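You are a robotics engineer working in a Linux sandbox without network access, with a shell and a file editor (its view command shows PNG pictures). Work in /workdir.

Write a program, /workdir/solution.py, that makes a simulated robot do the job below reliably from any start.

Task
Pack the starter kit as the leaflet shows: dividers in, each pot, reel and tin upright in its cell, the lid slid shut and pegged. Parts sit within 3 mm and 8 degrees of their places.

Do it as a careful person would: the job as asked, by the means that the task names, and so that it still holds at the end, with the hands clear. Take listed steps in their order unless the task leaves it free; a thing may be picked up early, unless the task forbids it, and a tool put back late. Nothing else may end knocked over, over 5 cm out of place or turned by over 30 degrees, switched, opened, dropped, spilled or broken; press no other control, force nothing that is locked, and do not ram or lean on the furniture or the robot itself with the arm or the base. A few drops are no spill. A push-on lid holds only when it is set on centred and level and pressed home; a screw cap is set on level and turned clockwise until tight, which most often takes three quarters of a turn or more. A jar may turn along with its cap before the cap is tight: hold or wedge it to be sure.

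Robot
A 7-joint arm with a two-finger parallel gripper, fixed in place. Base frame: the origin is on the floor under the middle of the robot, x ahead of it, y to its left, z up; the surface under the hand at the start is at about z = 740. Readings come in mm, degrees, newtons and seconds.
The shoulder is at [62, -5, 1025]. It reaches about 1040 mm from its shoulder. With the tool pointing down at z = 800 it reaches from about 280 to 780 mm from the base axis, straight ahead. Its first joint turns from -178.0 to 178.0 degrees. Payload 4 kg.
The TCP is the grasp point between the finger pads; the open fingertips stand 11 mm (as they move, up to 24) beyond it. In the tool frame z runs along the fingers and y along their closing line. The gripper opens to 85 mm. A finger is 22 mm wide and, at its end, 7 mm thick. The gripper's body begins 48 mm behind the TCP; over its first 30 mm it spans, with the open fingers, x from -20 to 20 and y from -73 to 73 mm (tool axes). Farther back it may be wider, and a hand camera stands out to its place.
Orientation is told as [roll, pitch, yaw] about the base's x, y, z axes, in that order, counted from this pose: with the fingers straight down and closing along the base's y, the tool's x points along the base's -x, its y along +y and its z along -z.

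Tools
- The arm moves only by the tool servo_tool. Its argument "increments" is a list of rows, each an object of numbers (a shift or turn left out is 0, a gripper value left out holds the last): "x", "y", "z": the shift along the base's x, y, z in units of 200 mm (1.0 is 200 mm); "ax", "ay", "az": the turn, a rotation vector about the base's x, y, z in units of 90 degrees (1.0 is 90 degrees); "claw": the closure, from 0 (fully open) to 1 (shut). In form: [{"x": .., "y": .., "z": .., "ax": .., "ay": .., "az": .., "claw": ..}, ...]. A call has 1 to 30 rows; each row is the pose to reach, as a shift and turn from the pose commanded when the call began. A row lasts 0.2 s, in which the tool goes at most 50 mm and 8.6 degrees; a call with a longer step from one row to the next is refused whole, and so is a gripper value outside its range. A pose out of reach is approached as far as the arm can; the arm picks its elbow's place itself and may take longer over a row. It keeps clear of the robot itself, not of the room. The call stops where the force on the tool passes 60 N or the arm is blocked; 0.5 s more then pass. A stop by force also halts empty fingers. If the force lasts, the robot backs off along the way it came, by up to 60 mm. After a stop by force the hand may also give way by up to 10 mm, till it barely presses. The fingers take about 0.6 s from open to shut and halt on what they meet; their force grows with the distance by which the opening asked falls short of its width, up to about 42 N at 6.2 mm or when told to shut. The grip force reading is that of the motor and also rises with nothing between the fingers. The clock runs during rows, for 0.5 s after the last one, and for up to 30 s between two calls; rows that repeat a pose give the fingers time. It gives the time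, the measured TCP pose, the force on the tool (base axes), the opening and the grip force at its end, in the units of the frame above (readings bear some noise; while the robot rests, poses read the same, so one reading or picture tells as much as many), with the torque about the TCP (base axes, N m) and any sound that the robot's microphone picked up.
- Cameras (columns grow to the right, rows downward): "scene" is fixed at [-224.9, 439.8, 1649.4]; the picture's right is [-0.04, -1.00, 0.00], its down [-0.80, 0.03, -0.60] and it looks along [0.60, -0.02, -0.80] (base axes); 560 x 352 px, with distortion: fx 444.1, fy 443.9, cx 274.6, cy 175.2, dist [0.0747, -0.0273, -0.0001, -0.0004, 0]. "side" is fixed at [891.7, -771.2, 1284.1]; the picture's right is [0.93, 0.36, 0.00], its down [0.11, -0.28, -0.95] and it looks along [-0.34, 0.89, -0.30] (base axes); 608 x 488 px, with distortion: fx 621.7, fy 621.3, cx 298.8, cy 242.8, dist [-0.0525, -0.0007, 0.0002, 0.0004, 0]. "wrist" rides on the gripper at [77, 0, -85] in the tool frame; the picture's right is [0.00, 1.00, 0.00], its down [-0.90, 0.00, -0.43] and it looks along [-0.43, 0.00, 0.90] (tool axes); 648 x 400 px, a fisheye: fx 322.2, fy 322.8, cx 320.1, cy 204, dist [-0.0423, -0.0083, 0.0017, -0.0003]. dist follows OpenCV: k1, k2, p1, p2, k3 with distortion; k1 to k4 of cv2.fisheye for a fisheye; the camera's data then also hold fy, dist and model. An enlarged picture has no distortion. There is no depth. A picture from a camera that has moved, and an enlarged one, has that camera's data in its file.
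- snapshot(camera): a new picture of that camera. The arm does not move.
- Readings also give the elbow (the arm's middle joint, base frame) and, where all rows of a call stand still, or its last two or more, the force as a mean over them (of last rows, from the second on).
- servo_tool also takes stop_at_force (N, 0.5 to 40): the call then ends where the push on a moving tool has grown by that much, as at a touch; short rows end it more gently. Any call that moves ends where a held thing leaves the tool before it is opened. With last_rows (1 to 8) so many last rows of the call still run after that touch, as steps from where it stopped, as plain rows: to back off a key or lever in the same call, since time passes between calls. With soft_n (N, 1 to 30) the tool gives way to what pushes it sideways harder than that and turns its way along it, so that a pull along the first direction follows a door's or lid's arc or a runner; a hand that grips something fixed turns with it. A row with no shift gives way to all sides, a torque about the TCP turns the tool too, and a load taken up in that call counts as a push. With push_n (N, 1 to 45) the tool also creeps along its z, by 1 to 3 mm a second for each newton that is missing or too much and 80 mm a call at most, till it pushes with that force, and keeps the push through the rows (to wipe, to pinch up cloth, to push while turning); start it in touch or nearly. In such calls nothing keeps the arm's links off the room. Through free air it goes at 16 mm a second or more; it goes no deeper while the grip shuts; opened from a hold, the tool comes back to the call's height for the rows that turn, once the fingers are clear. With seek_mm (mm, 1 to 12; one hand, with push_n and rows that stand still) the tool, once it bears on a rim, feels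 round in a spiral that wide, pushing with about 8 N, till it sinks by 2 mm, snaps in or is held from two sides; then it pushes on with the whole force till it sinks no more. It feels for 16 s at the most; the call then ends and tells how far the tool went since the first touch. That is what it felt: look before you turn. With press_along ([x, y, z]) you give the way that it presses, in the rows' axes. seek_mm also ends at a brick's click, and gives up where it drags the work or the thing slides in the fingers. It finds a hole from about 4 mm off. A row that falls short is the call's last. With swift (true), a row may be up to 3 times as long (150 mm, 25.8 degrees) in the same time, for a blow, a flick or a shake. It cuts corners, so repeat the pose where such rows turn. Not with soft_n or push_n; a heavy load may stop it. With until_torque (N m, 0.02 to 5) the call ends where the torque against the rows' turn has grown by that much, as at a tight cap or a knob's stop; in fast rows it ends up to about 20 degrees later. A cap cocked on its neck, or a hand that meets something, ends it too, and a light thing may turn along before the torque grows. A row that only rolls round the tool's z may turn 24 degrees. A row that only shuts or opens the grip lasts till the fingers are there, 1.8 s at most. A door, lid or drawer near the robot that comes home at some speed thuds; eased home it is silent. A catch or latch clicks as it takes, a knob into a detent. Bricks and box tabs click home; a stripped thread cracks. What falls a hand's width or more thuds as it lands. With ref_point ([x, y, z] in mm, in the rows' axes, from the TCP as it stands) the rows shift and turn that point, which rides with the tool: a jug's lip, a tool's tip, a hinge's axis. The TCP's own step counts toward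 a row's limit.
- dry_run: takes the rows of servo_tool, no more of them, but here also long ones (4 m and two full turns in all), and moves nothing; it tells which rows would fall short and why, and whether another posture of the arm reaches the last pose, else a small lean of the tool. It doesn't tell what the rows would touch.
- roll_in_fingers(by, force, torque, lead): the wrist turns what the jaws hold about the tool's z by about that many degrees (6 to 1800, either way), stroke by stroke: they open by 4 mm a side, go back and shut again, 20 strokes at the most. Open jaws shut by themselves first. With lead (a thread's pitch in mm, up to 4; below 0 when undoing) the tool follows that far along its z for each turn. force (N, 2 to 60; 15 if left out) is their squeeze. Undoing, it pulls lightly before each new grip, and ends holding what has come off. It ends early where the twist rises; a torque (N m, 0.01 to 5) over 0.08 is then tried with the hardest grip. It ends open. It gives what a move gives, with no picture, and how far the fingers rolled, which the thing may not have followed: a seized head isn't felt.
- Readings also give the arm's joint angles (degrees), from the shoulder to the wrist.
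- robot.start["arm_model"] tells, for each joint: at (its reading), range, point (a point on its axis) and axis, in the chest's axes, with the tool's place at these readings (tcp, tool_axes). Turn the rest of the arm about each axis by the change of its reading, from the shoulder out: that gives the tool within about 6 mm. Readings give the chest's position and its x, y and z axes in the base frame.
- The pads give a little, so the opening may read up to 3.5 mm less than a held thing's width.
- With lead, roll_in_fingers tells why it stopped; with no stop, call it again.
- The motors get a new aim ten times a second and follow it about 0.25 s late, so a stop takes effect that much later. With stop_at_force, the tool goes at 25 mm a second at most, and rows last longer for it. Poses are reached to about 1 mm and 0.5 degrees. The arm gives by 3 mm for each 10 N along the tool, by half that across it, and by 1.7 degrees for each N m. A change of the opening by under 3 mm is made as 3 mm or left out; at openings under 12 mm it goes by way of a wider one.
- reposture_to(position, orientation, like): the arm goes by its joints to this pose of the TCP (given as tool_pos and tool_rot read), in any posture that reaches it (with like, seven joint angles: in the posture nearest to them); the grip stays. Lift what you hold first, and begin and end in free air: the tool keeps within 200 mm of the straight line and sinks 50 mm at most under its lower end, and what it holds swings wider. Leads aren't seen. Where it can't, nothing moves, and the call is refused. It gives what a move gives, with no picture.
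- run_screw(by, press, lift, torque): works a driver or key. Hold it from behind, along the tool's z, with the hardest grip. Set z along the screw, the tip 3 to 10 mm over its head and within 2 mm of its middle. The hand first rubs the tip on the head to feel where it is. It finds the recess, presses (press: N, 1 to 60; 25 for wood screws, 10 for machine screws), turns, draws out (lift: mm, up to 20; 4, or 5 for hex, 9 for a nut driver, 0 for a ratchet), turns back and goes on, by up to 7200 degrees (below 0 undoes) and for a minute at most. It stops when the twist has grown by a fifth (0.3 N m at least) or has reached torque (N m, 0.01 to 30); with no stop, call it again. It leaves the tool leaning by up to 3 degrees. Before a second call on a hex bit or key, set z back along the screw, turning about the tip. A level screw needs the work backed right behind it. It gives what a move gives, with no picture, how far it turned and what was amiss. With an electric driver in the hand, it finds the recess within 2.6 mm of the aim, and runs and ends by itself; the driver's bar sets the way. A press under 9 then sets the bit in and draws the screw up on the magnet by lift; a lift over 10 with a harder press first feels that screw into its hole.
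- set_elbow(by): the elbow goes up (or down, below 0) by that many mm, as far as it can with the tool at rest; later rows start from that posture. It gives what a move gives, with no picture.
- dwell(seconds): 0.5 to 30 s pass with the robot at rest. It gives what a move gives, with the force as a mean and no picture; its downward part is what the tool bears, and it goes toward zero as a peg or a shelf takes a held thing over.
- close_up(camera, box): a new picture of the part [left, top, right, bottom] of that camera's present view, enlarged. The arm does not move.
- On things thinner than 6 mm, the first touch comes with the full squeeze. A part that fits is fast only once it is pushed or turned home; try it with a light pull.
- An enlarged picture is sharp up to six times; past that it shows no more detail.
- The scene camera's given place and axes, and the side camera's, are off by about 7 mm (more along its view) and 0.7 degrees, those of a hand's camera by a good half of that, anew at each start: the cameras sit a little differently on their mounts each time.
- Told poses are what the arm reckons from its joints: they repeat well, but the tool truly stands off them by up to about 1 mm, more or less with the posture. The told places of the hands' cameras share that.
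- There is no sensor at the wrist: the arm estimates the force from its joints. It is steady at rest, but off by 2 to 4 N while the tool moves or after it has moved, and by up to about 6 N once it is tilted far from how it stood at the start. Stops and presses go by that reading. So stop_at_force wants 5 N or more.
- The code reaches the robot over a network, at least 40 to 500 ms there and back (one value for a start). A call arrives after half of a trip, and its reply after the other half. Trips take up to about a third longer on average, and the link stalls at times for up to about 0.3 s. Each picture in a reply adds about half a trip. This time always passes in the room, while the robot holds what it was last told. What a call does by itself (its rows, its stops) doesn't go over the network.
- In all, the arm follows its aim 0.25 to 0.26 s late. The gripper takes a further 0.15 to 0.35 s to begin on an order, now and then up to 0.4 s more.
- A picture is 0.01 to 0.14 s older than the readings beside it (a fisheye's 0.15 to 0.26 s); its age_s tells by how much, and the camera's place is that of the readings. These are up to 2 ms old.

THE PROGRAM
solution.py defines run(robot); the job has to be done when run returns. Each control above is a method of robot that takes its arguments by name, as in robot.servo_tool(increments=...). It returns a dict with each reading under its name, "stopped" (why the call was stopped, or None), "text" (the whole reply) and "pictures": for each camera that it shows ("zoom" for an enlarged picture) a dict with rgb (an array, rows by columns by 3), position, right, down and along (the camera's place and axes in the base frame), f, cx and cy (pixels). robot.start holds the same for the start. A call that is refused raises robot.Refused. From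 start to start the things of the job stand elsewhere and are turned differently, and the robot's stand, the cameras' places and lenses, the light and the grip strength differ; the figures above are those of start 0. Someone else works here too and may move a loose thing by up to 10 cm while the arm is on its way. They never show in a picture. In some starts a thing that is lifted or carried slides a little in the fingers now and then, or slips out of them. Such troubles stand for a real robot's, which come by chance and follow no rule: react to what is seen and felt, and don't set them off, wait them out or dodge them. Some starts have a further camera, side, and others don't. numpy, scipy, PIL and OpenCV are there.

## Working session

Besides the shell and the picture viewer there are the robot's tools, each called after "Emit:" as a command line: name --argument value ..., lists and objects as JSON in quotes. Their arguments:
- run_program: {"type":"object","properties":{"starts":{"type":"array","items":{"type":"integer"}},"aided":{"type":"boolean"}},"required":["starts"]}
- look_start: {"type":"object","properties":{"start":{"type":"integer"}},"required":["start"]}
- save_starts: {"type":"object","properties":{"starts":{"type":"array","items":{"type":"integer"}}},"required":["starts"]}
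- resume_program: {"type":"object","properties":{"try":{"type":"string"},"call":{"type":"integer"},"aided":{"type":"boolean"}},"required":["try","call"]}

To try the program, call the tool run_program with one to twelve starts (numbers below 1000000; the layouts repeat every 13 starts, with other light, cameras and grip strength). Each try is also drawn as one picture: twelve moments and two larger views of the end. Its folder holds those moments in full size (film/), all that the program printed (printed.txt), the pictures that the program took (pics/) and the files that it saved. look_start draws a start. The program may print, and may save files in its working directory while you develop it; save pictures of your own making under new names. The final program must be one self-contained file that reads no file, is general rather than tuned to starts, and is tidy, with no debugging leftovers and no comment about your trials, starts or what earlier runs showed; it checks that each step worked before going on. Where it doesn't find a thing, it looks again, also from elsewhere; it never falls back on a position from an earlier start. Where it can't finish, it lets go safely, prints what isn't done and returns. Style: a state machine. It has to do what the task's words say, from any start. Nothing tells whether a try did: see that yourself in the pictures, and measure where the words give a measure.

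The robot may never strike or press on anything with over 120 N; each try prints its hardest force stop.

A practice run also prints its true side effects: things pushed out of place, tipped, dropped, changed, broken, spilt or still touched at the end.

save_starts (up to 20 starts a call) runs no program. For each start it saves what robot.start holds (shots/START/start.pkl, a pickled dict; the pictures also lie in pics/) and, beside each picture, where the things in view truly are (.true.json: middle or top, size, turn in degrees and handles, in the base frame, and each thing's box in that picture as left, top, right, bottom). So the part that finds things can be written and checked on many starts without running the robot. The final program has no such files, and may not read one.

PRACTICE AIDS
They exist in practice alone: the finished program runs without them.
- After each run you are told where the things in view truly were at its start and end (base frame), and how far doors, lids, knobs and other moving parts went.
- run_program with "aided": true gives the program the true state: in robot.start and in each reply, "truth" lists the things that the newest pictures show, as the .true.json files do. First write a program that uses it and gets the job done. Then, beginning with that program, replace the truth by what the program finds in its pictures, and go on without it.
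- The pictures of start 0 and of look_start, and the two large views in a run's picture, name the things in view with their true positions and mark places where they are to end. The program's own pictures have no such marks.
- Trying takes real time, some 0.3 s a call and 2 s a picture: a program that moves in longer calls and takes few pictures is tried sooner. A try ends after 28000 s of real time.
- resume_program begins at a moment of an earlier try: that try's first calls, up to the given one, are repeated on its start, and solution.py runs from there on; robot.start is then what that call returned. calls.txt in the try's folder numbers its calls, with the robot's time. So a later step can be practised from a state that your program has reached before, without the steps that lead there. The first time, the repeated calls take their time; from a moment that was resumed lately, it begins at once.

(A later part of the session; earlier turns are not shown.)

View /workdir/v/scene0.png

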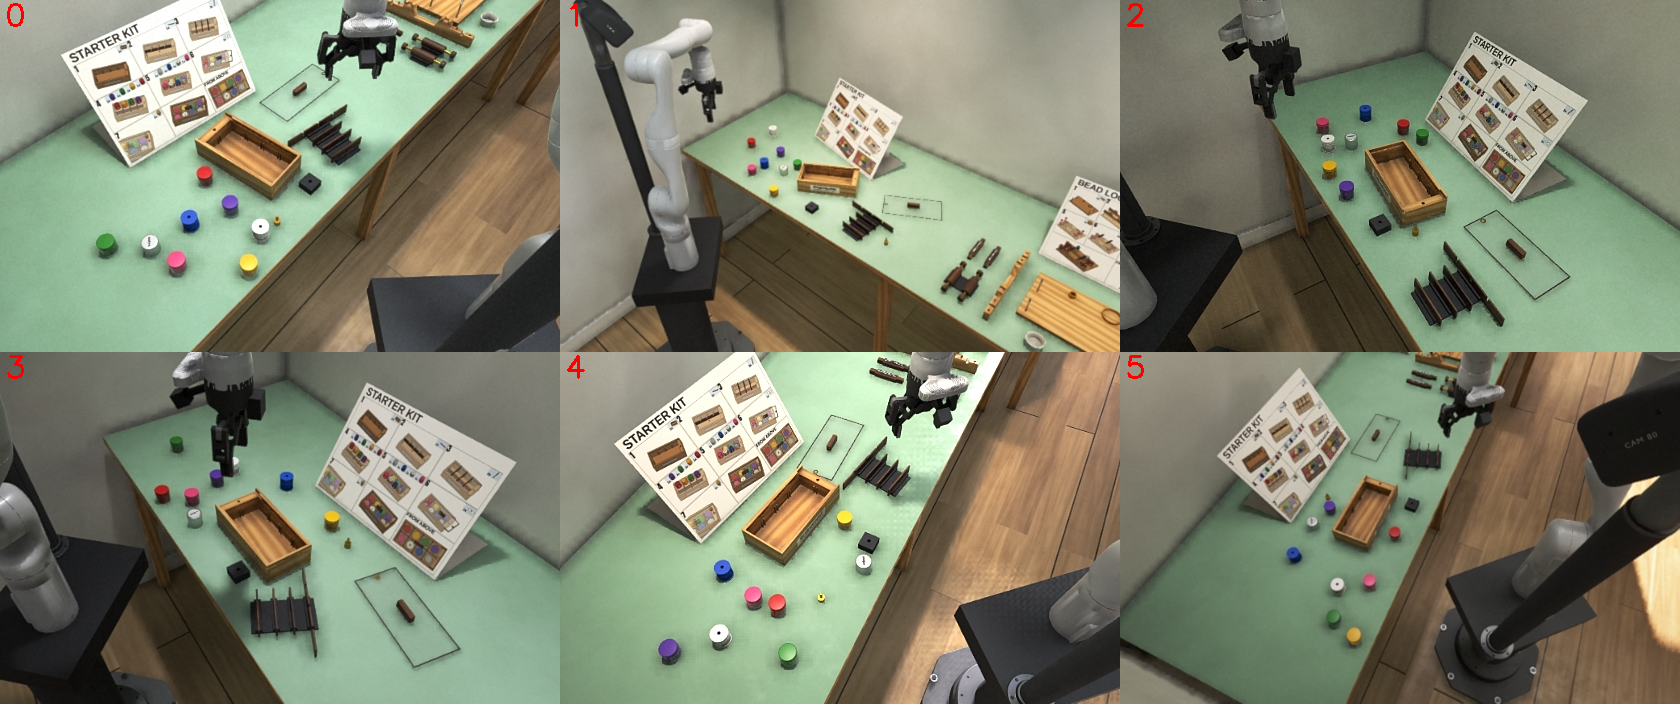

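View /workdir/v/scene1.png

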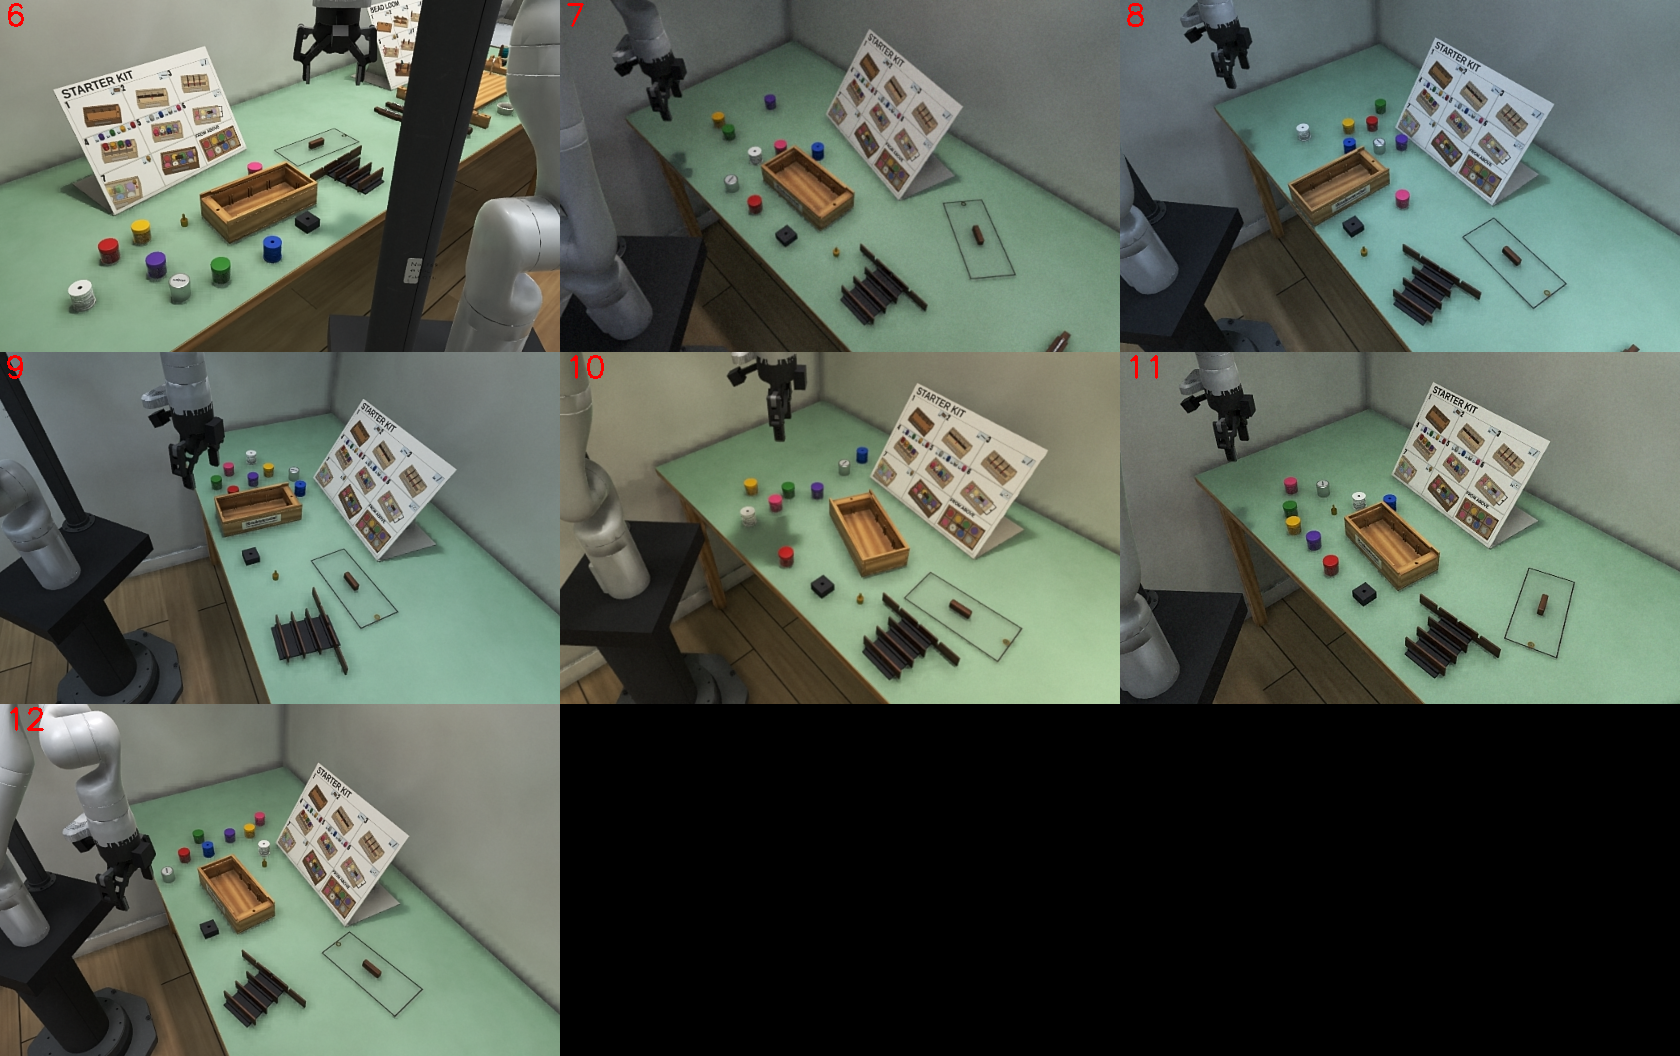

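```bash
cd /workdir; cat > solution.py <<'EOF'
import numpy as np, cv2, pickle
from scipy.spatial.transform import Rotation as Rot
def run(robot):
    print([m for m in dir(robot) if not m.startswith('_')])
    print(robot.start.keys())
    print(robot.start.get('truth'))
    r=robot.close_up(camera='scene',box=[55,0,260,170])
    print(r['text'], {k:v for k,v in r['pictures']['zoom'].items() if k!='rgb'}, r['pictures']['zoom']['rgb'].shape)
    r=robot.close_up(camera='scene',box=[160,65,260,135])
    r=robot.close_up(camera='scene',box=[85,65,185,135])
    r=robot.close_up(camera='scene',box=[190,105,310,205])
    r=robot.close_up(camera='side',box=[380,155,530,320])
    r=robot.close_up(camera='wrist',box=[400,20,590,250])
    r=robot.close_up(camera='wrist',box=[250,110,430,270])
    r=robot.close_up(camera='wrist',box=[280,225,450,355])
    print(r['text'], {k:v for k,v in r['pictures']['zoom'].items() if k!='rgb'}, r['pictures']['zoom']['rgb'].shape)
    r=robot.servo_tool(increments=[{'y':0.2},{'y':0.4}])
    print(r.keys(), r['text'], r['pictures'].keys())
    r=robot.snapshot(camera='wrist')
    print(r.keys(), r['text'], r['pictures'].keys())
    r=robot.dry_run(increments=[{'x':2,'z':-1},{'x':2.5,'z':-1.3},{'x':3,'z':-1.3}])
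    print(r)
EOF
```

```text
(no output)
```

Emit:
run_program --starts '[0]' --aided true

```text
start 0: the program ran to its end; ended at 6 s after 11 calls; force stops 0; side effects: none; picture: runs/002_start0/film.png
truly, at the start (base frame, mm): kit box middle [493.0, 476.0, 771.0], turned 50.0 degrees; long divider middle [594.0, 287.0, 759.0], turned -54.0 degrees; short divider middle [507.0, 223.0, 759.0], turned -54.0 degrees; short divider middle [536.0, 244.0, 759.0], turned -54.0 degrees; short divider middle [565.0, 265.0, 759.0], turned -54.0 degrees; red bead pot middle [437.0, 582.0, 760.0], turned -34.0 degrees; yellow bead pot middle [194.0, 477.0, 760.0], turned -61.0 degrees; green bead pot middle [260.0, 786.0, 760.0], turned -126.0 degrees; purple bead pot middle [348.0, 519.0, 760.0], turned 90.0 degrees; pink bead pot middle [209.0, 629.0, 760.0], turned -156.0 degrees; white thread reel middle [279.0, 449.0, 760.0], turned 38.0 degrees; blue thread reel middle [311.0, 610.0, 760.0], turned -22.0 degrees; clasp tin middle [254.0, 692.0, 759.0], turned -173.0 degrees; sliding lid middle [745.0, 323.0, 752.0], turned -46.0 degrees; locking peg middle [308.0, 411.0, 756.0], turned -111.0 degrees; divider rack middle [551.0, 255.0, 746.0], turned -54.0 degrees
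truly, at the end (base frame, mm): kit box middle [493.0, 476.0, 771.0], turned 50.0 degrees; long divider middle [594.0, 287.0, 759.0], turned -54.0 degrees; short divider middle [507.0, 223.0, 759.0], turned -54.0 degrees; short divider middle [536.0, 244.0, 759.0], turned -54.0 degrees; short divider middle [565.0, 265.0, 759.0], turned -54.0 degrees; red bead pot middle [437.0, 582.0, 760.0], turned -34.0 degrees; yellow bead pot middle [194.0, 477.0, 760.0], turned -61.0 degrees; green bead pot middle [260.0, 786.0, 760.0], turned -126.0 degrees; purple bead pot middle [348.0, 519.0, 760.0], turned 90.0 degrees; pink bead pot middle [209.0, 629.0, 760.0], turned -156.0 degrees; white thread reel middle [279.0, 449.0, 760.0], turned 38.0 degrees; blue thread reel middle [311.0, 610.0, 760.0], turned -22.0 degrees; clasp tin middle [254.0, 692.0, 759.0], turned -173.0 degrees; sliding lid middle [745.0, 323.0, 752.0], turned -46.0 degrees; locking peg middle [308.0, 411.0, 756.0], turned -111.0 degrees; peg block middle [410.0, 325.0, 751.0], turned -45.0 degrees
e from here)', 'would fall short': 'row 1, 2, 3 (row 1: joint 4 at its end (1 is at the shoulder); short by 224.0 mm and 0.0 degrees; no clear posture reaches the last pose from here)', 'truth': [{'name': 'kit box', 'centre': [493.0, 476.0, 771.0], 'size': [243.0, 122.0, 63.0], 'yaw': 50.0, 'tilt': 0, 'foot_top_z': [740.0, 803.0]}, {'name': 'long divider', 'centre': [594.0, 287.0, 759.0], 'size': [211.0, 4.0, 28.0], 'yaw': -54.0, 'tilt': 0, 'foot_top_z': [745.0, 773.0]}, {'name': 'short divider', 'centre': [507.0, 223.0, 759.0], 'size': [103.0, 4.0, 28.0], 'yaw': -54.0, 'tilt': 0, 'foot_top_z': [745.0, 773.0]}, {'name': 'short divider', 'centre': [536.0, 244.0, 759.0], 'size': [103.0, 4.0, 28.0], 'yaw': -54.0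, 'tilt': 0, 'foot_top_z': [745.0, 773.0]}, {'name': 'short divider', 'centre': [565.0, 265.0, 759.0], 'size': [103.0, 4.0, 28.0], 'yaw': -54.0, 'tilt': 0, 'foot_top_z': [745.0, 773.0]}, {'name': 'red bead pot', 'centre': [437.0, 582.0, 760.0], 'size': [38.0, 38.0, 40.0], 'yaw': -34.0, 'tilt': 0, 'foot_top_z': [740.0, 780.0]}, {'name': 'yellow bead pot', 'centre': [194.0, 477.0, 760.0], 'size': [38.0, 38.0, 40.0], 'yaw': -61.0, 'tilt': 0, 'foot_top_z': [740.0, 780.0]}, {'name': 'green bead pot', 'centre': [260.0, 786.0, 760.0], 'size': [38.0, 38.0, 40.0], 'yaw': -126.0, 'tilt': 0, 'foot_top_z': [740.0, 780.0]}, {'name': 'purple bead pot', 'centre': [348.0, 519.0, 760.0], 'size': [38.0, 38.0, 40.0], 'yaw': 90.0, 'tilt': 0, 'foot_top_z': [740.0, 780.0]}, {'name': 'pink bead pot', 'centre': [209.0, 629.0, 760.0], 'size': [38.0, 38.0, 40.0], 'yaw': -156.0, 'tilt': 0, 'foot_top_z': [740.0, 780.0]}, {'name': 'white thread reel', 'centre': [279.0, 449.0, 760.0], 'size': [38.0, 38.0, 40.0], 'yaw': 38.0, 'tilt': 0, 'foot_top_z': [740.0, 780.0]}, {'name': 'blue thread reel', 'centre': [311.0, 610.0, 760.0], 'size': [38.0, 38.0, 40.0], 'yaw': -22.0, 'tilt': 0, 'foot_top_z': [740.0, 780.0]}, {'name': 'clasp tin', 'centre': [254.0, 692.0, 759.0], 'size': [38.0, 38.0, 38.0], 'yaw': -173.0, 'tilt': 0, 'foot_top_z': [740.0, 778.0]}, {'name': 'sliding lid', 'centre': [745.0, 323.0, 752.0], 'size': [238.0, 111.0, 24.0], 'yaw': -46.0, 'tilt': 0, 'foot_top_z': [740.0, 764.0]}, {'name': 'locking peg', 'centre': [308.0, 411.0, 756.0], 'size': [16.0, 16.0, 32.0], 'yaw': -111.0, 'tilt': 180, 'foot_top_z': [740.0, 772.0]}, {'name': 'peg block', 'centre': [410.0, 325.0, 751.0], 'size': [40.0, 40.0, 22.0], 'yaw': -45.0, 'tilt': 0, 'foot_top_z': [740.0, 762.0]}], 'pictures': {}}
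```

```bash
cd /workdir; ls -R runs/002_start0; cut -c1-900 runs/002_start0/printed.txt; cat runs/002_start0/calls.txt
```

```text
runs/002_start0:
calls.txt
film
film.png
pics
printed.txt
solution.py

runs/002_start0/film:
00_0s.png
01_0s.png
02_0s.png
03_5s.png
04_5s.png
05_5s.png
06_5s.png
07_5s.png
08_5s.png
09_6s.png
10_6s.png
11_6s.png

runs/002_start0/pics:
000_scene.json
000_scene.png
000_side.json
000_side.png
000_wrist.json
000_wrist.png
001_zoom.json
001_zoom.png
002_zoom.json
002_zoom.png
003_zoom.json
003_zoom.png
004_zoom.json
004_zoom.png
005_zoom.json
005_zoom.png
006_zoom.json
006_zoom.png
007_zoom.json
007_zoom.png
008_zoom.json
008_zoom.png
010_wrist.json
010_wrist.png
['Refused', 'start']
dict_keys(['stopped', 'text', 'time_s', 'tool_pos', 'tool_rot', 'force', 'moment', 'width', 'grip_force', 'joint angles', 'elbow', 'chest position', 'chest axes', 'truth', 'pictures', 'arm_model'])
[{'name': 'kit box', 'centre': [493.0, 476.0, 771.0], 'size': [243.0, 122.0, 63.0], 'yaw': 50.0, 'tilt': 0, 'foot_top_z': [740.0, 803.0]}, {'name': 'long divider', 'centre': [594.0, 287.0, 759.0], 'size': [211.0, 4.0, 28.0], 'yaw': -54.0, 'tilt': 0, 'foot_top_z': [745.0, 773.0]}, {'name': 'short divider', 'centre': [507.0, 223.0, 759.0], 'size': [103.0, 4.0, 28.0], 'yaw': -54.0, 'tilt': 0, 'foot_top_z': [745.0, 773.0]}, {'name': 'short divider', 'centre': [536.0, 244.0, 759.0], 'size': [103.0, 4.0, 28.0], 'yaw': -54.0, 'tilt': 0, 'foot_top_z': [745.0, 773.0]}, {'name': 'short divider', 'centre': [565.0, 265.0, 759.0], 'size': [103.0, 4.0, 28.0], 'yaw': -54.0, 'tilt': 0, 'foot_top_z': [745.0, 773.0]}, {'name': 'red bead pot', 'centre': [437.0, 582.0, 760.0], 'size': [38.0, 38.0, 40.0], 'yaw': -34.0, 'tilt': 0, 'foot_top_z': [740.0, 780.0]}, {'name': 'yellow bead pot', 'centre':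 [194.0, 47
2.08 times; it has an f, cx and cy of its own {'position': array([-224.9,  439.8, 1649.4]), 'right': array([-0.04  , -0.9992,  0.    ]), 'down': array([-0.8023,  0.0321, -0.596 ]), 'along': array([ 0.5955, -0.0238, -0.803 ]), 'f': 923.4, 'cx': 519.4, 'cy': 360.5, 'age_s': 0.046} (350, 560, 3)
3.29 times; it has an f, cx and cy of its own {'position': array([ 405.9,  249. , 1118.3]), 'right': array([ 3.5e-03,  1.0e+00, -9.0e-04]), 'down': array([ 0.9029, -0.0029,  0.4299]), 'along': array([ 0.4299, -0.0023, -0.9029]), 'f': 1059.5, 'cx': 144.7, 'cy': -2.8, 'age_s': 0.198} (648, 648, 3)
dict_keys(['stopped', 'text', 'time_s', 'tool_pos', 'tool_rot', 'force', 'moment', 'width', 'grip_force', 'joint angles', 'elbow', "joints allow a turn about the tool's z of", 'chest position', 'chest axes', 'truth', 'pictures']) time_s: 4.7
tool_pos: [482.9, 328.4, 1033.3]
tool_rot: [-0.2, 0.0, -0.2]
force: [-1.7, 0.4, -1.6]
moment: [-0.04, -0.23, -0.09]
width: 85.1
grip_force: 0.0
joint angles: [26.1, 34.2, -22.9, 64.1, 12.9, 84.2, 133.1]
elbow: [273.0, 98.1, 1373.9]
joints allow a turn about the tool's z of: [340.0, -50.0]
chest position: [-0.0, -0.2, 1024.8]
chest axes: [[1.0, 0.0, 0.0], [0.0, 1.0, 0.0], [0.0, 0.0, 1.0]] dict_keys([])
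dict_keys(['stopped', 'text', 'taken', 'truth', 'pictures']) taken dict_keys(['wrist'])
{'stopped': None, 'text': 'would fall short: row 1, 2, 3 (row 1: joint 4 at its end (1 is at the shoulder); short by 224.0 mm and 0.0 degrees; no clear posture reaches the last pose from here)', 'would fall short': 'row 1, 2, 3 (row 1: joint 4 at its end (1 is at the shoulder); short by 224.0 mm and 0.0 degrees; no clear posture reaches the last pose from here)', 'truth': [{'name': 'kit box', 'centre': [493.0, 476.0, 771.0], 'size': [243.0, 122.0, 63.0], 'yaw': 50.0, 'tilt': 0, 'foot_top_z': [740.0, 803.0]}, {'name': 'long divider', 'centre': [594.0, 287.0, 759.0], 'size': [211.0, 4.0, 28.0], 'yaw': -54.0, 'tilt': 0, 'foot_top_z': [745.0, 773.0]}, {'name': 'short divider', 'centre': [507.0, 223.0, 759.0], 'size': [103.0, 4.0, 28.0], 'yaw': -54.0, 'tilt': 0, 'foot_top_z': [745.0, 773.0]}, {'name': 'short divider', 'centre': [536.0, 244.0, 759.0], 'size': [103.0, 4.0, 28.0], 'yaw': -54.0, 
1 0.2 s close_up
2 0.7 s close_up
3 1.1 s close_up
4 1.5 s close_up
5 1.9 s close_up
6 2.3 s close_up
7 2.8 s close_up
8 3.2 s close_up
9 4.7 s servo_tool
10 5.0 s snapshot
11 5.4 s dry_run
```

```bash
cd /workdir; cat > mont.py <<'EOF'
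import sys,cv2,numpy as np
# usage: mont.py out cols scale files...
out=sys.argv[1];cols=int(sys.argv[2]);sc=float(sys.argv[3]);fs=sys.argv[4:]
ims=[cv2.imread(f) for f in fs]
ims=[cv2.resize(i,None,fx=sc,fy=sc,interpolation=cv2.INTER_CUBIC if sc>1 else cv2.INTER_AREA) for i in ims]
H=max(i.shape[0] for i in ims);W=max(i.shape[1] for i in ims)
rows=(len(ims)+cols-1)//cols
M=np.zeros((rows*H,cols*W,3),np.uint8)
for k,i in enumerate(ims):
    i=i.copy();cv2.putText(i,'/'.join(fs[k].split('/')[-3:]).replace('pics/','')[-28:],(3,12),0,0.4,(0,0,255),1)
    M[(k//cols)*H:(k//cols)*H+i.shape[0],(k%cols)*W:(k%cols)*W+i.shape[1]]=i
cv2.imwrite(out,M)
EOF
python3 mont.py v/m.png 3 1 runs/002_start0/pics/00[1-8]_zoom.png
```

```text
(no output)
```

View /workdir/v/m.png

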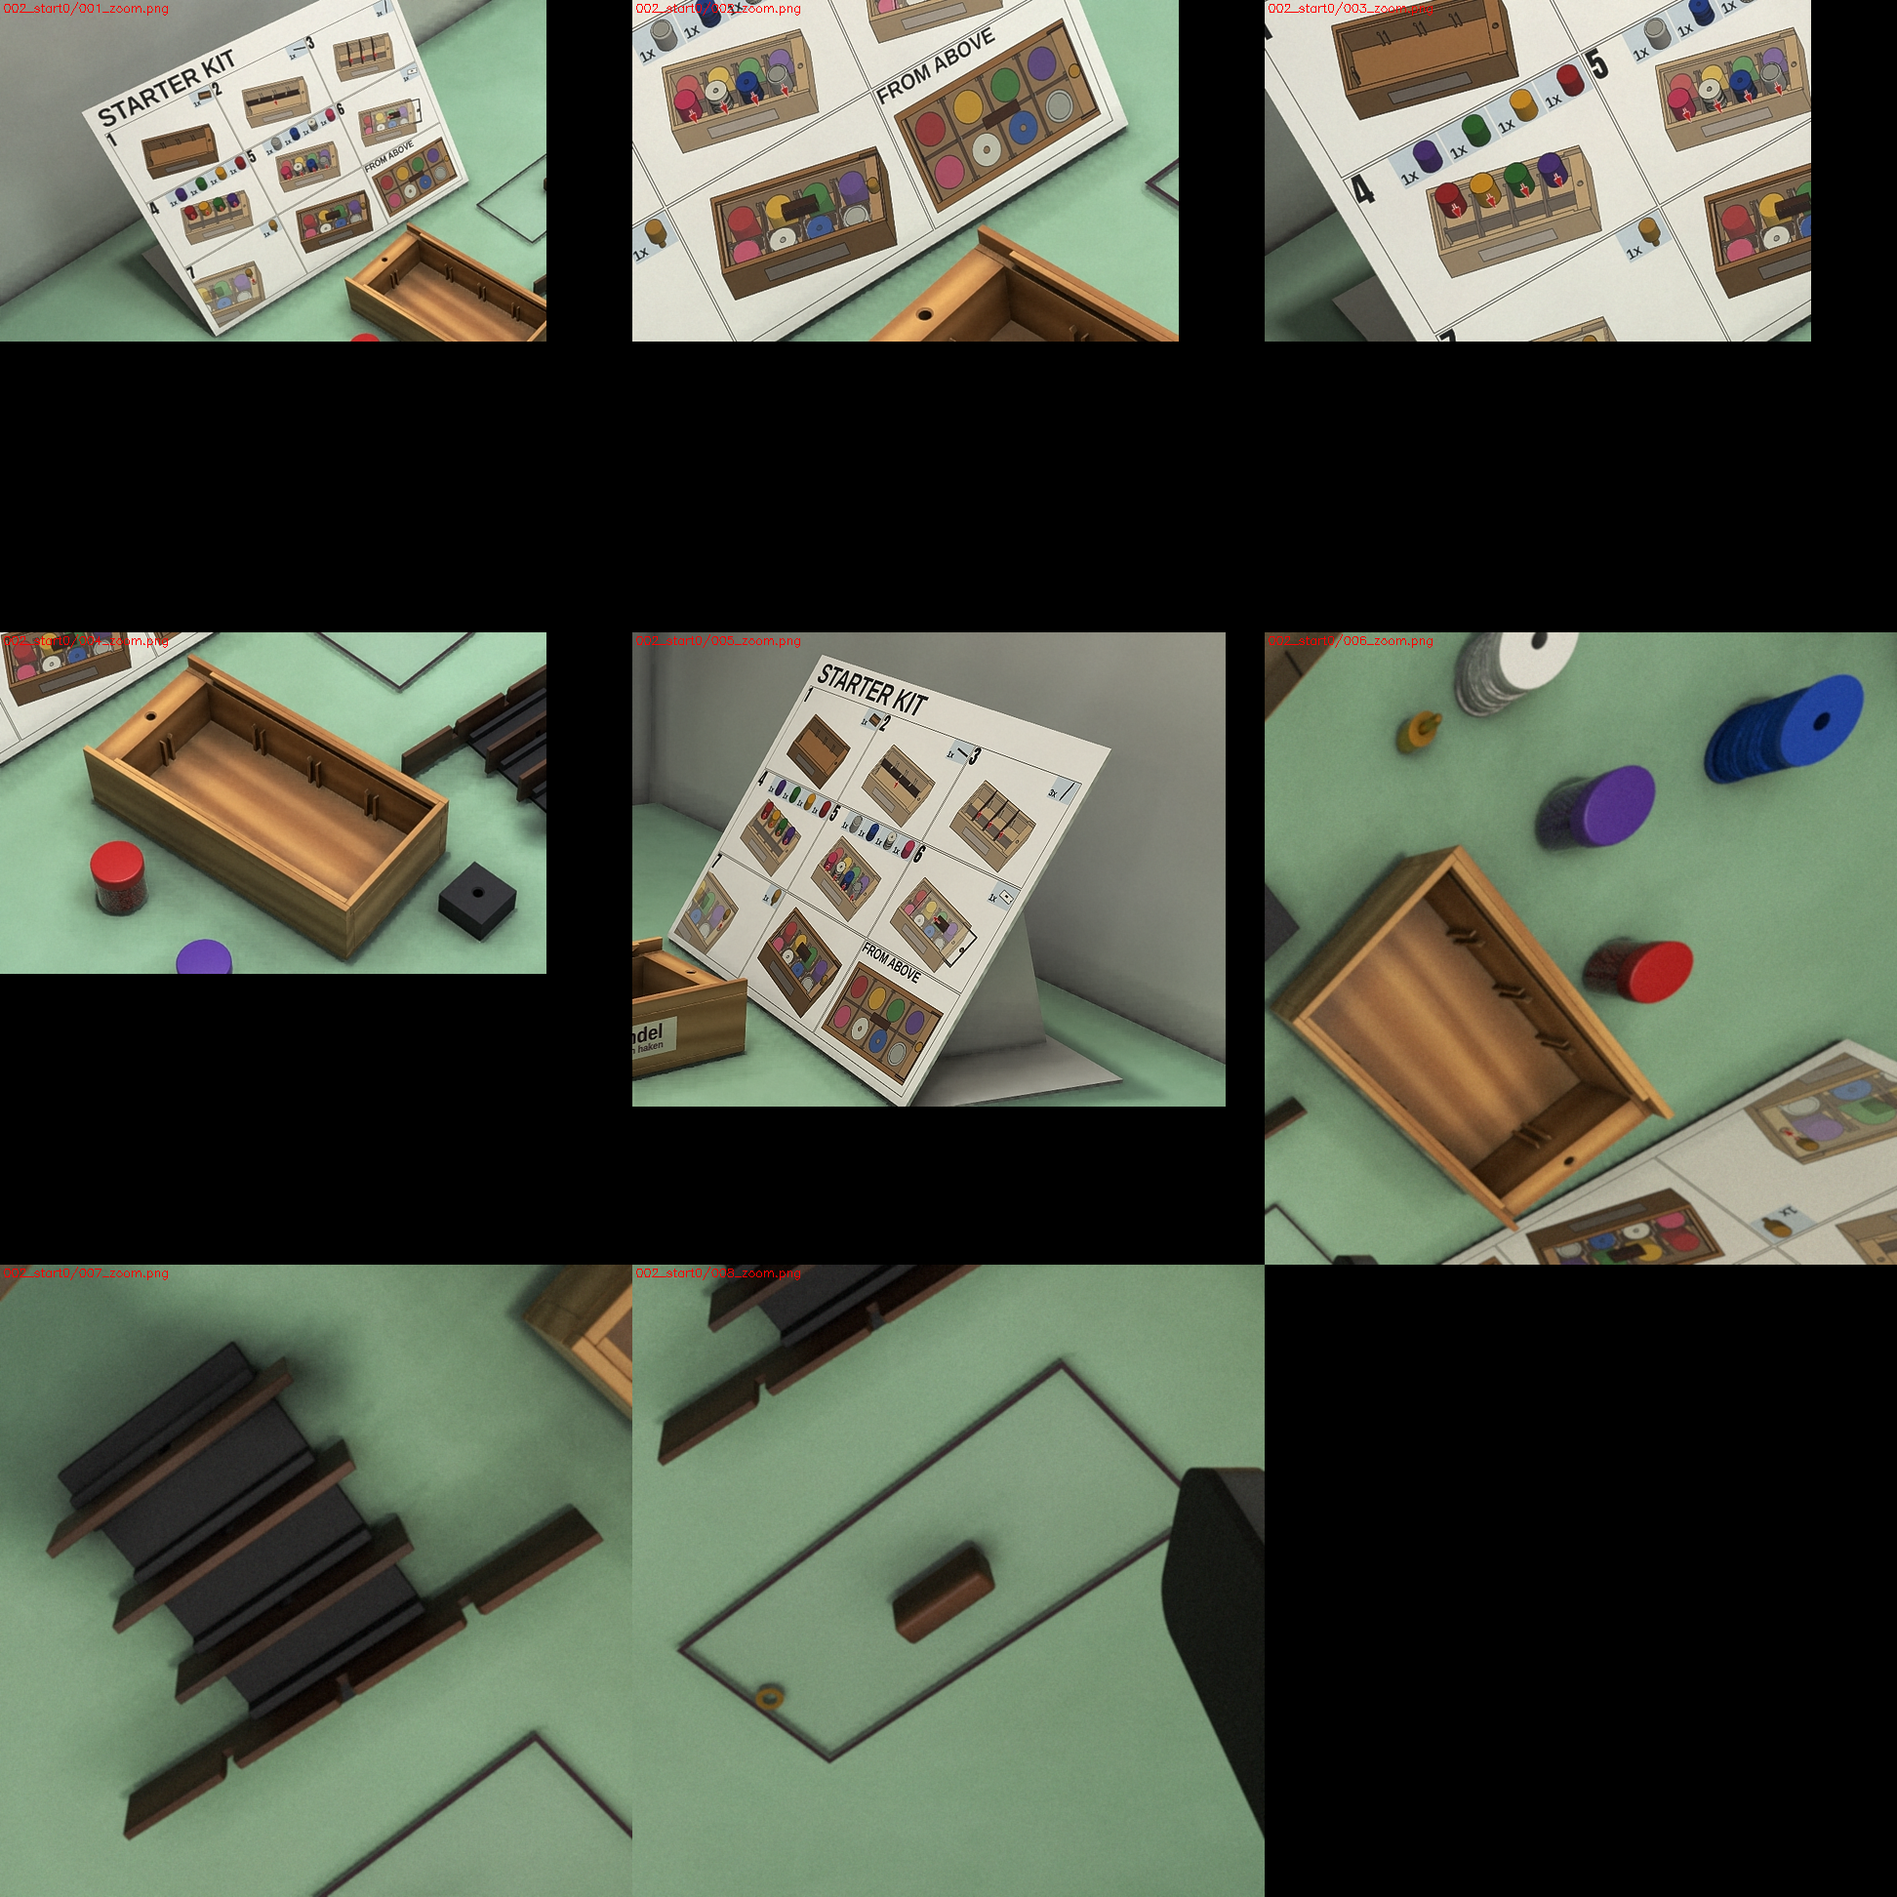

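View /workdir/runs/002_start0/film.png

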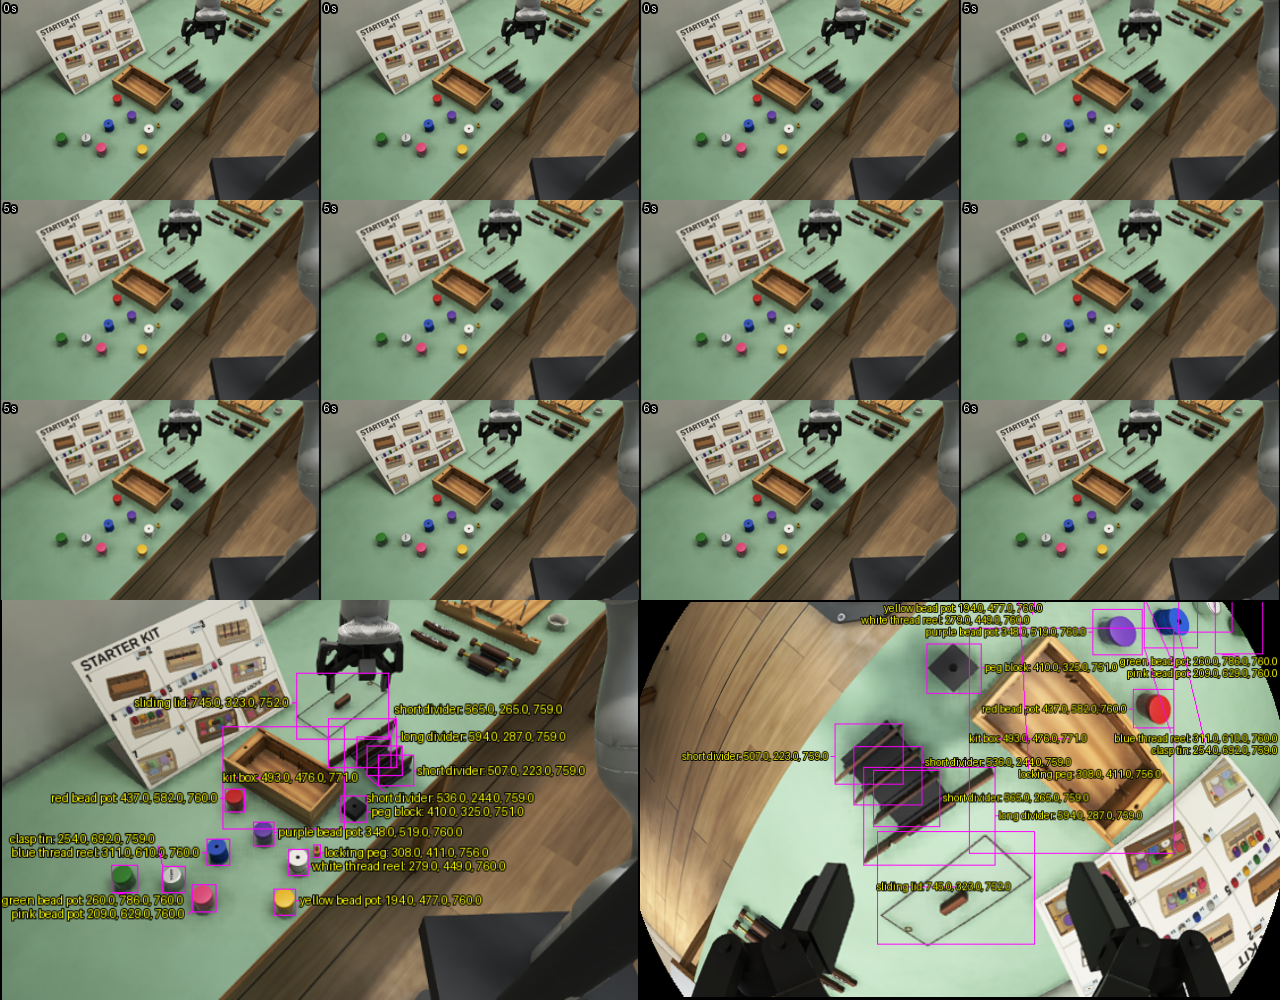

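Emit:
save_starts --starts '[13,14,15,16,17,18,19,20,21,22,23,24,25,100,101,102,103,5004,5005,77006]'

```text
shots/13: start.pkl, pics/000_scene.true.json, pics/000_wrist.true.json, pics/000_side.true.json
shots/14: start.pkl, pics/000_scene.true.json, pics/000_wrist.true.json, pics/000_side.true.json
shots/15: start.pkl, pics/000_scene.true.json, pics/000_wrist.true.json, pics/000_side.true.json
shots/16: start.pkl, pics/000_scene.true.json, pics/000_wrist.true.json, pics/000_side.true.json
shots/17: start.pkl, pics/000_scene.true.json, pics/000_wrist.true.json, pics/000_side.true.json
shots/18: start.pkl, pics/000_scene.true.json, pics/000_wrist.true.json, pics/000_side.true.json
shots/19: start.pkl, pics/000_scene.true.json, pics/000_wrist.true.json, pics/000_side.true.json
shots/20: start.pkl, pics/000_scene.true.json, pics/000_wrist.true.json, pics/000_side.true.json
shots/21: start.pkl, pics/000_scene.true.json, pics/000_wrist.true.json, pics/000_side.true.json
shots/22: start.pkl, pics/000_scene.true.json, pics/000_wrist.true.json, pics/000_side.true.json
shots/23: start.pkl, pics/000_scene.true.json, pics/000_wrist.true.json, pics/000_side.true.json
shots/24: start.pkl, pics/000_scene.true.json, pics/000_wrist.true.json, pics/000_side.true.json
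shots/25: start.pkl, pics/000_scene.true.json, pics/000_wrist.true.json, pics/000_side.true.json
shots/100: start.pkl, pics/000_scene.true.json, pics/000_wrist.true.json, pics/000_side.true.json
shots/101: start.pkl, pics/000_scene.true.json, pics/000_wrist.true.json, pics/000_side.true.json
shots/102: start.pkl, pics/000_scene.true.json, pics/000_wrist.true.json, pics/000_side.true.json
shots/103: start.pkl, pics/000_scene.true.json, pics/000_wrist.true.json, pics/000_side.true.json
shots/5004: start.pkl, pics/000_scene.true.json, pics/000_wrist.true.json, pics/000_side.true.json
shots/5005: start.pkl, pics/000_scene.true.json, pics/000_wrist.true.json, pics/000_side.true.json
shots/77006: start.pkl, pics/000_scene.true.json, pics/000_wrist.true.json, pics/000_side.true.json
```

```bash
cd /workdir; mkdir -p dev; cat > dev/base.py <<'EOF'
import numpy as np, cv2, pickle, time
from scipy.spatial.transform import Rotation as Rot
R0=np.diag([-1.,1.,-1.])
def rz(a): return Rot.from_euler('z',a,degrees=True).as_matrix()
def ry(a): return Rot.from_euler('y',a,degrees=True).as_matrix()
def rx(a): return Rot.from_euler('x',a,degrees=True).as_matrix()
def down(yaw,tilt=0): return rz(yaw)@ry(tilt)@R0
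def rpy(R): return Rot.from_matrix(R@R0).as_euler('xyz',degrees=True)
class Arm:
    def __init__(s,robot):
        s.robot=robot; s.take(robot.start); s.log=[]
    def take(s,r):
        if 'tool_pos' in r:
            s.p=np.array(r['tool_pos'],float); s.R=Rot.from_euler('xyz',r['tool_rot'],degrees=True).as_matrix()@R0
            s.q=np.array(r['joint angles']); s.w=r['width']; s.f=np.array(r['force']); s.r=r
        return r
    def move(s,p=None,R=None,step=40,astep=7.5,claw=None,hold=0,**kw):
        p=s.p if p is None else np.array(p,float); R=s.R if R is None else R
        while True:
            d=p-s.p; rv=Rot.from_matrix(R@s.R.T).as_rotvec(degrees=True)
            n=max(1,int(np.ceil(max(np.linalg.norm(d)/step,np.linalg.norm(rv)/astep))))
            m=min(n,30-hold); rows=[]
            for i in list(range(1,m+1))+[m]*hold:
                t=i/n; row=dict(zip(('x','y','z','ax','ay','az'),map(float,np.r_[d*t/200,rv*t/90])))
                if claw is not None: row['claw']=claw
                rows.append(row)
            r=s.take(s.robot.servo_tool(increments=rows,**kw))
            if m==n or r['stopped']: return r
    def grip(s,c):
        return s.take(s.robot.servo_tool(increments=[{'claw':float(c)}]))
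    def posture(s,p,R,like=None):
        kw={} if like is None else {'like':[float(v) for v in like]}
        return s.take(s.robot.reposture_to(position=[float(v) for v in p],orientation=[float(v) for v in rpy(R)],**kw))
    def rec(s,tag,pic):
        s.log.append(dict(tag=tag,pic=pic,p=s.p.copy(),R=s.R.copy(),q=s.q.copy(),w=s.w)); return pic
    def snap(s,cam='wrist',tag=''):
        return s.rec(tag,s.robot.snapshot(camera=cam)['pictures'][cam])
    def zoom(s,box,cam='wrist',tag=''):
        return s.rec(tag,s.robot.close_up(camera=cam,box=[int(b) for b in box])['pictures']['zoom'])
    def save(s,name='log.pkl'): pickle.dump(s.log,open(name,'wb'))
    def show(s,t=''):
        print(t,s.r['time_s'],s.p,np.round(rpy(s.R),1),'q',s.q,'w',s.w,'f',s.f,s.r['stopped'])
def project(pic,P):
    P=np.atleast_2d(P)-pic['position']
    x,y,z=P@pic['right'],P@pic['down'],P@pic['along']
    if pic.get('model')=='fisheye':
        r=np.hypot(x,y)+1e-9; th=np.arctan2(r,z); k=pic['dist']
        td=th*(1+k[0]*th**2+k[1]*th**4+k[2]*th**6+k[3]*th**8); u,v=x/r*td,y/r*td
    else:
        u,v=x/z,y/z
        if pic.get('model')=='radial':
            k=pic['dist']; r2=u*u+v*v; g=1+k[0]*r2+k[1]*r2**2+k[4]*r2**3
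            u,v=u*g+2*k[2]*u*v+k[3]*(r2+2*u*u),v*g+k[2]*(r2+2*v*v)+2*k[3]*u*v
    return np.c_[pic['cx']+pic['f']*u,pic['cy']+pic.get('fy',pic['f'])*v]
def boxaround(pic,P,half):
    u,v=project(pic,P)[0]; H,W=pic['rgb'].shape[:2]
    return [max(0,u-half),max(0,v-half),min(W,u+half),min(H,v+half)]
def truth(r,name): return [t for t in r['truth'] if t['name']==name]
EOF
cat > dev/e1.py <<'EOF'
def run(robot):
    a=Arm(robot)
    b=truth(robot.start,'kit box')[0]; c=np.array(b['centre']); yaw=b['yaw']
    az=np.degrees(np.arctan2(c[1],c[0]-62))
    a.posture([c[0],c[1],1000],down(az-180),like=[az,20,0,80,0,80,0]); a.show('post')
    a.snap(); 
    for cam in ['scene','side']:
        p=a.snap(cam); a.zoom(boxaround(p,a.p+[0,0,90],75),cam)
    Rb=rz(yaw)
    # camera over box
    for (lx,ly,z,dy) in [(0,0,930,-90),(0,0,930,0),(0,0,930,-90),(0,0,930,-180),(0,0,860,-180),(0,0,860,-90),(0,0,860,0),(90,0,830,0),(-90,0,830,-180),(90,0,830,-90),(90,0,830,-180)]:
        P=c+Rb@[lx,ly,0]; P[2]=z
        R=down(yaw+dy)
        a.move(P,R,hold=1); a.show(); a.move(P,R,hold=1); a.show('   again')
        p=a.snap()
        a.zoom([174,20,474,320],tag=str((lx,ly,z,dy)))
    a.save()
EOF
cat dev/base.py dev/e1.py > solution.py
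python3 -c "
import pickle,glob,numpy as np
for f in sorted(glob.glob('shots/*/start.pkl'),key=lambda f:int(f.split('/')[1])):
    d=pickle.load(open(f,'rb'));w=d['pictures']['wrist']
    print(f,list(d['pictures']),d['tool_pos'],w['rgb'].shape,w['f'],w['cx'],w['cy'],w['dist'],np.round(w['position']-d['tool_pos'],1),d['pictures']['scene']['f'])
"
```

```text
shots/0/start.pkl ['scene', 'wrist', 'side'] [482.8, 248.6, 1033.6] (400, 648, 3) 322.2 320.1 204.0 [-0.0423 -0.0083  0.0017 -0.0003] [-76.9   0.4  84.7] 444.1
shots/1/start.pkl ['scene', 'wrist', 'side'] [166.5, 391.2, 1101.1] (400, 648, 3) 322.2 320.1 204.0 [-0.0423 -0.0083  0.0017 -0.0003] [-76.7   0.5  85. ] 467.7
shots/2/start.pkl ['scene', 'wrist', 'side'] [254.7, 361.7, 1034.6] (400, 648, 3) 322.2 320.1 204.0 [-0.0423 -0.0083  0.0017 -0.0003] [-76.9  -0.1  84.7] 416.6
shots/3/start.pkl ['scene', 'wrist', 'side'] [431.3, 159.1, 1098.3] (400, 648, 3) 322.2 320.1 204.0 [-0.0423 -0.0083  0.0017 -0.0003] [-76.6  -0.3  85.2] 467.7
shots/4/start.pkl ['scene', 'wrist', 'side'] [478.3, 228.6, 1007.0] (400, 648, 3) 322.2 320.1 204.0 [-0.0423 -0.0083  0.0017 -0.0003] [-77.1   0.3  84.6] 441.0
shots/5/start.pkl ['scene', 'wrist', 'side'] [453.8, 75.4, 1043.8] (400, 648, 3) 322.2 320.1 204.0 [-0.0423 -0.0083  0.0017 -0.0003] [-76.9   0.   84.4] 337.0
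shots/6/start.pkl ['scene', 'wrist', 'side'] [420.5, 221.0, 1085.8] (400, 648, 3) 322.2 320.1 204.0 [-0.0423 -0.0083  0.0017 -0.0003] [-76.9   0.   84.2] 467.7
shots/7/start.pkl ['scene', 'wrist', 'side'] [94.9, 426.2, 994.4] (400, 648, 3) 322.2 320.1 204.0 [-0.0423 -0.0083  0.0017 -0.0003] [-76.9  -0.4  84.7] 441.3
shots/8/start.pkl ['scene', 'wrist', 'side'] [155.1, 432.9, 1013.2] (400, 648, 3) 322.2 320.1 204.0 [-0.0423 -0.0083  0.0017 -0.0003] [-76.6   0.   84.8] 420.3
shots/9/start.pkl ['scene', 'wrist', 'side'] [424.4, 177.8, 1059.2] (400, 648, 3) 322.2 320.1 204.0 [-0.0423 -0.0083  0.0017 -0.0003] [-77.3  -0.1  85. ] 356.0
shots/10/start.pkl ['scene', 'wrist', 'side'] [428.0, 169.1, 1079.7] (400, 648, 3) 322.2 320.1 204.0 [-0.0423 -0.0083  0.0017 -0.0003] [-76.9  -0.2  84.6] 424.8
shots/11/start.pkl ['scene', 'wrist', 'side'] [140.1, 437.9, 998.8] (400, 648, 3) 322.2 320.1 204.0 [-0.0423 -0.0083  0.0017 -0.0003] [-76.8  -0.4  84.8] 457.9
shots/12/start.pkl ['scene', 'wrist', 'side'] [460.2, -2.2, 1032.1] (400, 648, 3) 322.2 320.1 204.0 [-0.0423 -0.0083  0.0017 -0.0003] [-77.   -0.2  84.4] 399.4
shots/13/start.pkl ['scene', 'wrist', 'side'] [427.4, 170.8, 1098.2] (400, 648, 3) 322.2 320.1 204.0 [-0.0423 -0.0083  0.0017 -0.0003] [-76.8  -0.3  85. ] 467.5
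shots/14/start.pkl ['scene', 'wrist', 'side'] [459.2, 24.0, 1088.5] (400, 648, 3) 322.2 320.1 204.0 [-0.0423 -0.0083  0.0017 -0.0003] [-77.2   0.   84.8] 467.7
shots/15/start.pkl ['scene', 'wrist', 'side'] [439.7, 135.2, 1091.0] (400, 648, 3) 322.2 320.1 204.0 [-0.0423 -0.0083  0.0017 -0.0003] [-77.   -0.1  84.7] 467.7
shots/16/start.pkl ['scene', 'wrist', 'side'] [150.4, 345.1, 1098.7] (400, 648, 3) 322.2 320.1 204.0 [-0.0423 -0.0083  0.0017 -0.0003] [-77.1   0.2  84.9] 467.7
shots/17/start.pkl ['scene', 'wrist', 'side'] [228.6, 399.1, 1077.0] (400, 648, 3) 322.2 320.1 204.0 [-0.0423 -0.0083  0.0017 -0.0003] [-77.2  -0.1  85. ] 459.1
shots/18/start.pkl ['scene', 'wrist', 'side'] [387.9, 349.8, 1024.9] (400, 648, 3) 322.2 320.1 204.0 [-0.0423 -0.0083  0.0017 -0.0003] [-76.8   0.2  84.9] 467.7
shots/19/start.pkl ['scene', 'wrist', 'side'] [440.8, 317.6, 1049.9] (400, 648, 3) 322.2 320.1 204.0 [-0.0423 -0.0083  0.0017 -0.0003] [-76.5   0.1  84.9] 467.7
shots/20/start.pkl ['scene', 'wrist', 'side'] [22.5, 459.2, 1056.7] (400, 648, 3) 322.2 320.1 204.0 [-0.0423 -0.0083  0.0017 -0.0003] [-76.6   0.1  85. ] 467.7
shots/21/start.pkl ['scene', 'wrist', 'side'] [158.6, 431.4, 998.3] (400, 648, 3) 322.2 320.1 204.0 [-0.0423 -0.0083  0.0017 -0.0003] [-76.8   0.3  84.8] 467.7
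shots/22/start.pkl ['scene', 'wrist', 'side'] [23.0, 421.1, 1003.8] (400, 648, 3) 322.2 320.1 204.0 [-0.0423 -0.0083  0.0017 -0.0003] [-77.2   0.2  84.8] 402.3
shots/23/start.pkl ['scene', 'wrist', 'side'] [185.5, 405.5, 1066.6] (400, 648, 3) 322.2 320.1 204.0 [-0.0423 -0.0083  0.0017 -0.0003] [-77.2  -0.1  84.7] 416.7
shots/24/start.pkl ['scene', 'wrist', 'side'] [364.2, 281.0, 1016.8] (400, 648, 3) 322.2 320.1 204.0 [-0.0423 -0.0083  0.0017 -0.0003] [-76.7  -0.3  84.7] 408.6
shots/25/start.pkl ['scene', 'wrist', 'side'] [287.4, 359.1, 1020.1] (400, 648, 3) 322.2 320.1 204.0 [-0.0423 -0.0083  0.0017 -0.0003] [-77.2  -0.2  84.8] 418.0
shots/100/start.pkl ['scene', 'wrist', 'side'] [220.1, 305.9, 1103.4] (400, 648, 3) 322.2 320.1 204.0 [-0.0423 -0.0083  0.0017 -0.0003] [-76.7  -0.1  84.7] 406.8
shots/101/start.pkl ['scene', 'wrist', 'side'] [435.1, 101.5, 1086.8] (400, 648, 3) 322.2 320.1 204.0 [-0.0423 -0.0083  0.0017 -0.0003] [-76.9  -0.1  84.5] 444.2
shots/102/start.pkl ['scene', 'wrist', 'side'] [412.9, 202.7, 1103.7] (400, 648, 3) 322.2 320.1 204.0 [-0.0423 -0.0083  0.0017 -0.0003] [-76.8   0.2  84.8] 467.7
shots/103/start.pkl ['scene', 'wrist', 'side'] [447.2, 107.5, 1104.4] (400, 648, 3) 322.2 320.1 204.0 [-0.0423 -0.0083  0.0017 -0.0003] [-76.8  -0.3  84.8] 398.1
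shots/5004/start.pkl ['scene', 'wrist', 'side'] [460.5, -5.3, 1044.8] (400, 648, 3) 322.2 320.1 204.0 [-0.0423 -0.0083  0.0017 -0.0003] [-77.4  -0.1  84.9] 442.2
shots/5005/start.pkl ['scene', 'wrist', 'side'] [354.0, 282.1, 1033.0] (400, 648, 3) 322.2 320.1 204.0 [-0.0423 -0.0083  0.0017 -0.0003] [-77.    0.2  84.7] 467.7
shots/77006/start.pkl ['scene', 'wrist', 'side'] [75.9, 424.1, 1072.4] (400, 648, 3) 322.2 320.1 204.0 [-0.0423 -0.0083  0.0017 -0.0003] [-76.8   0.2  84.8] 417.3
```

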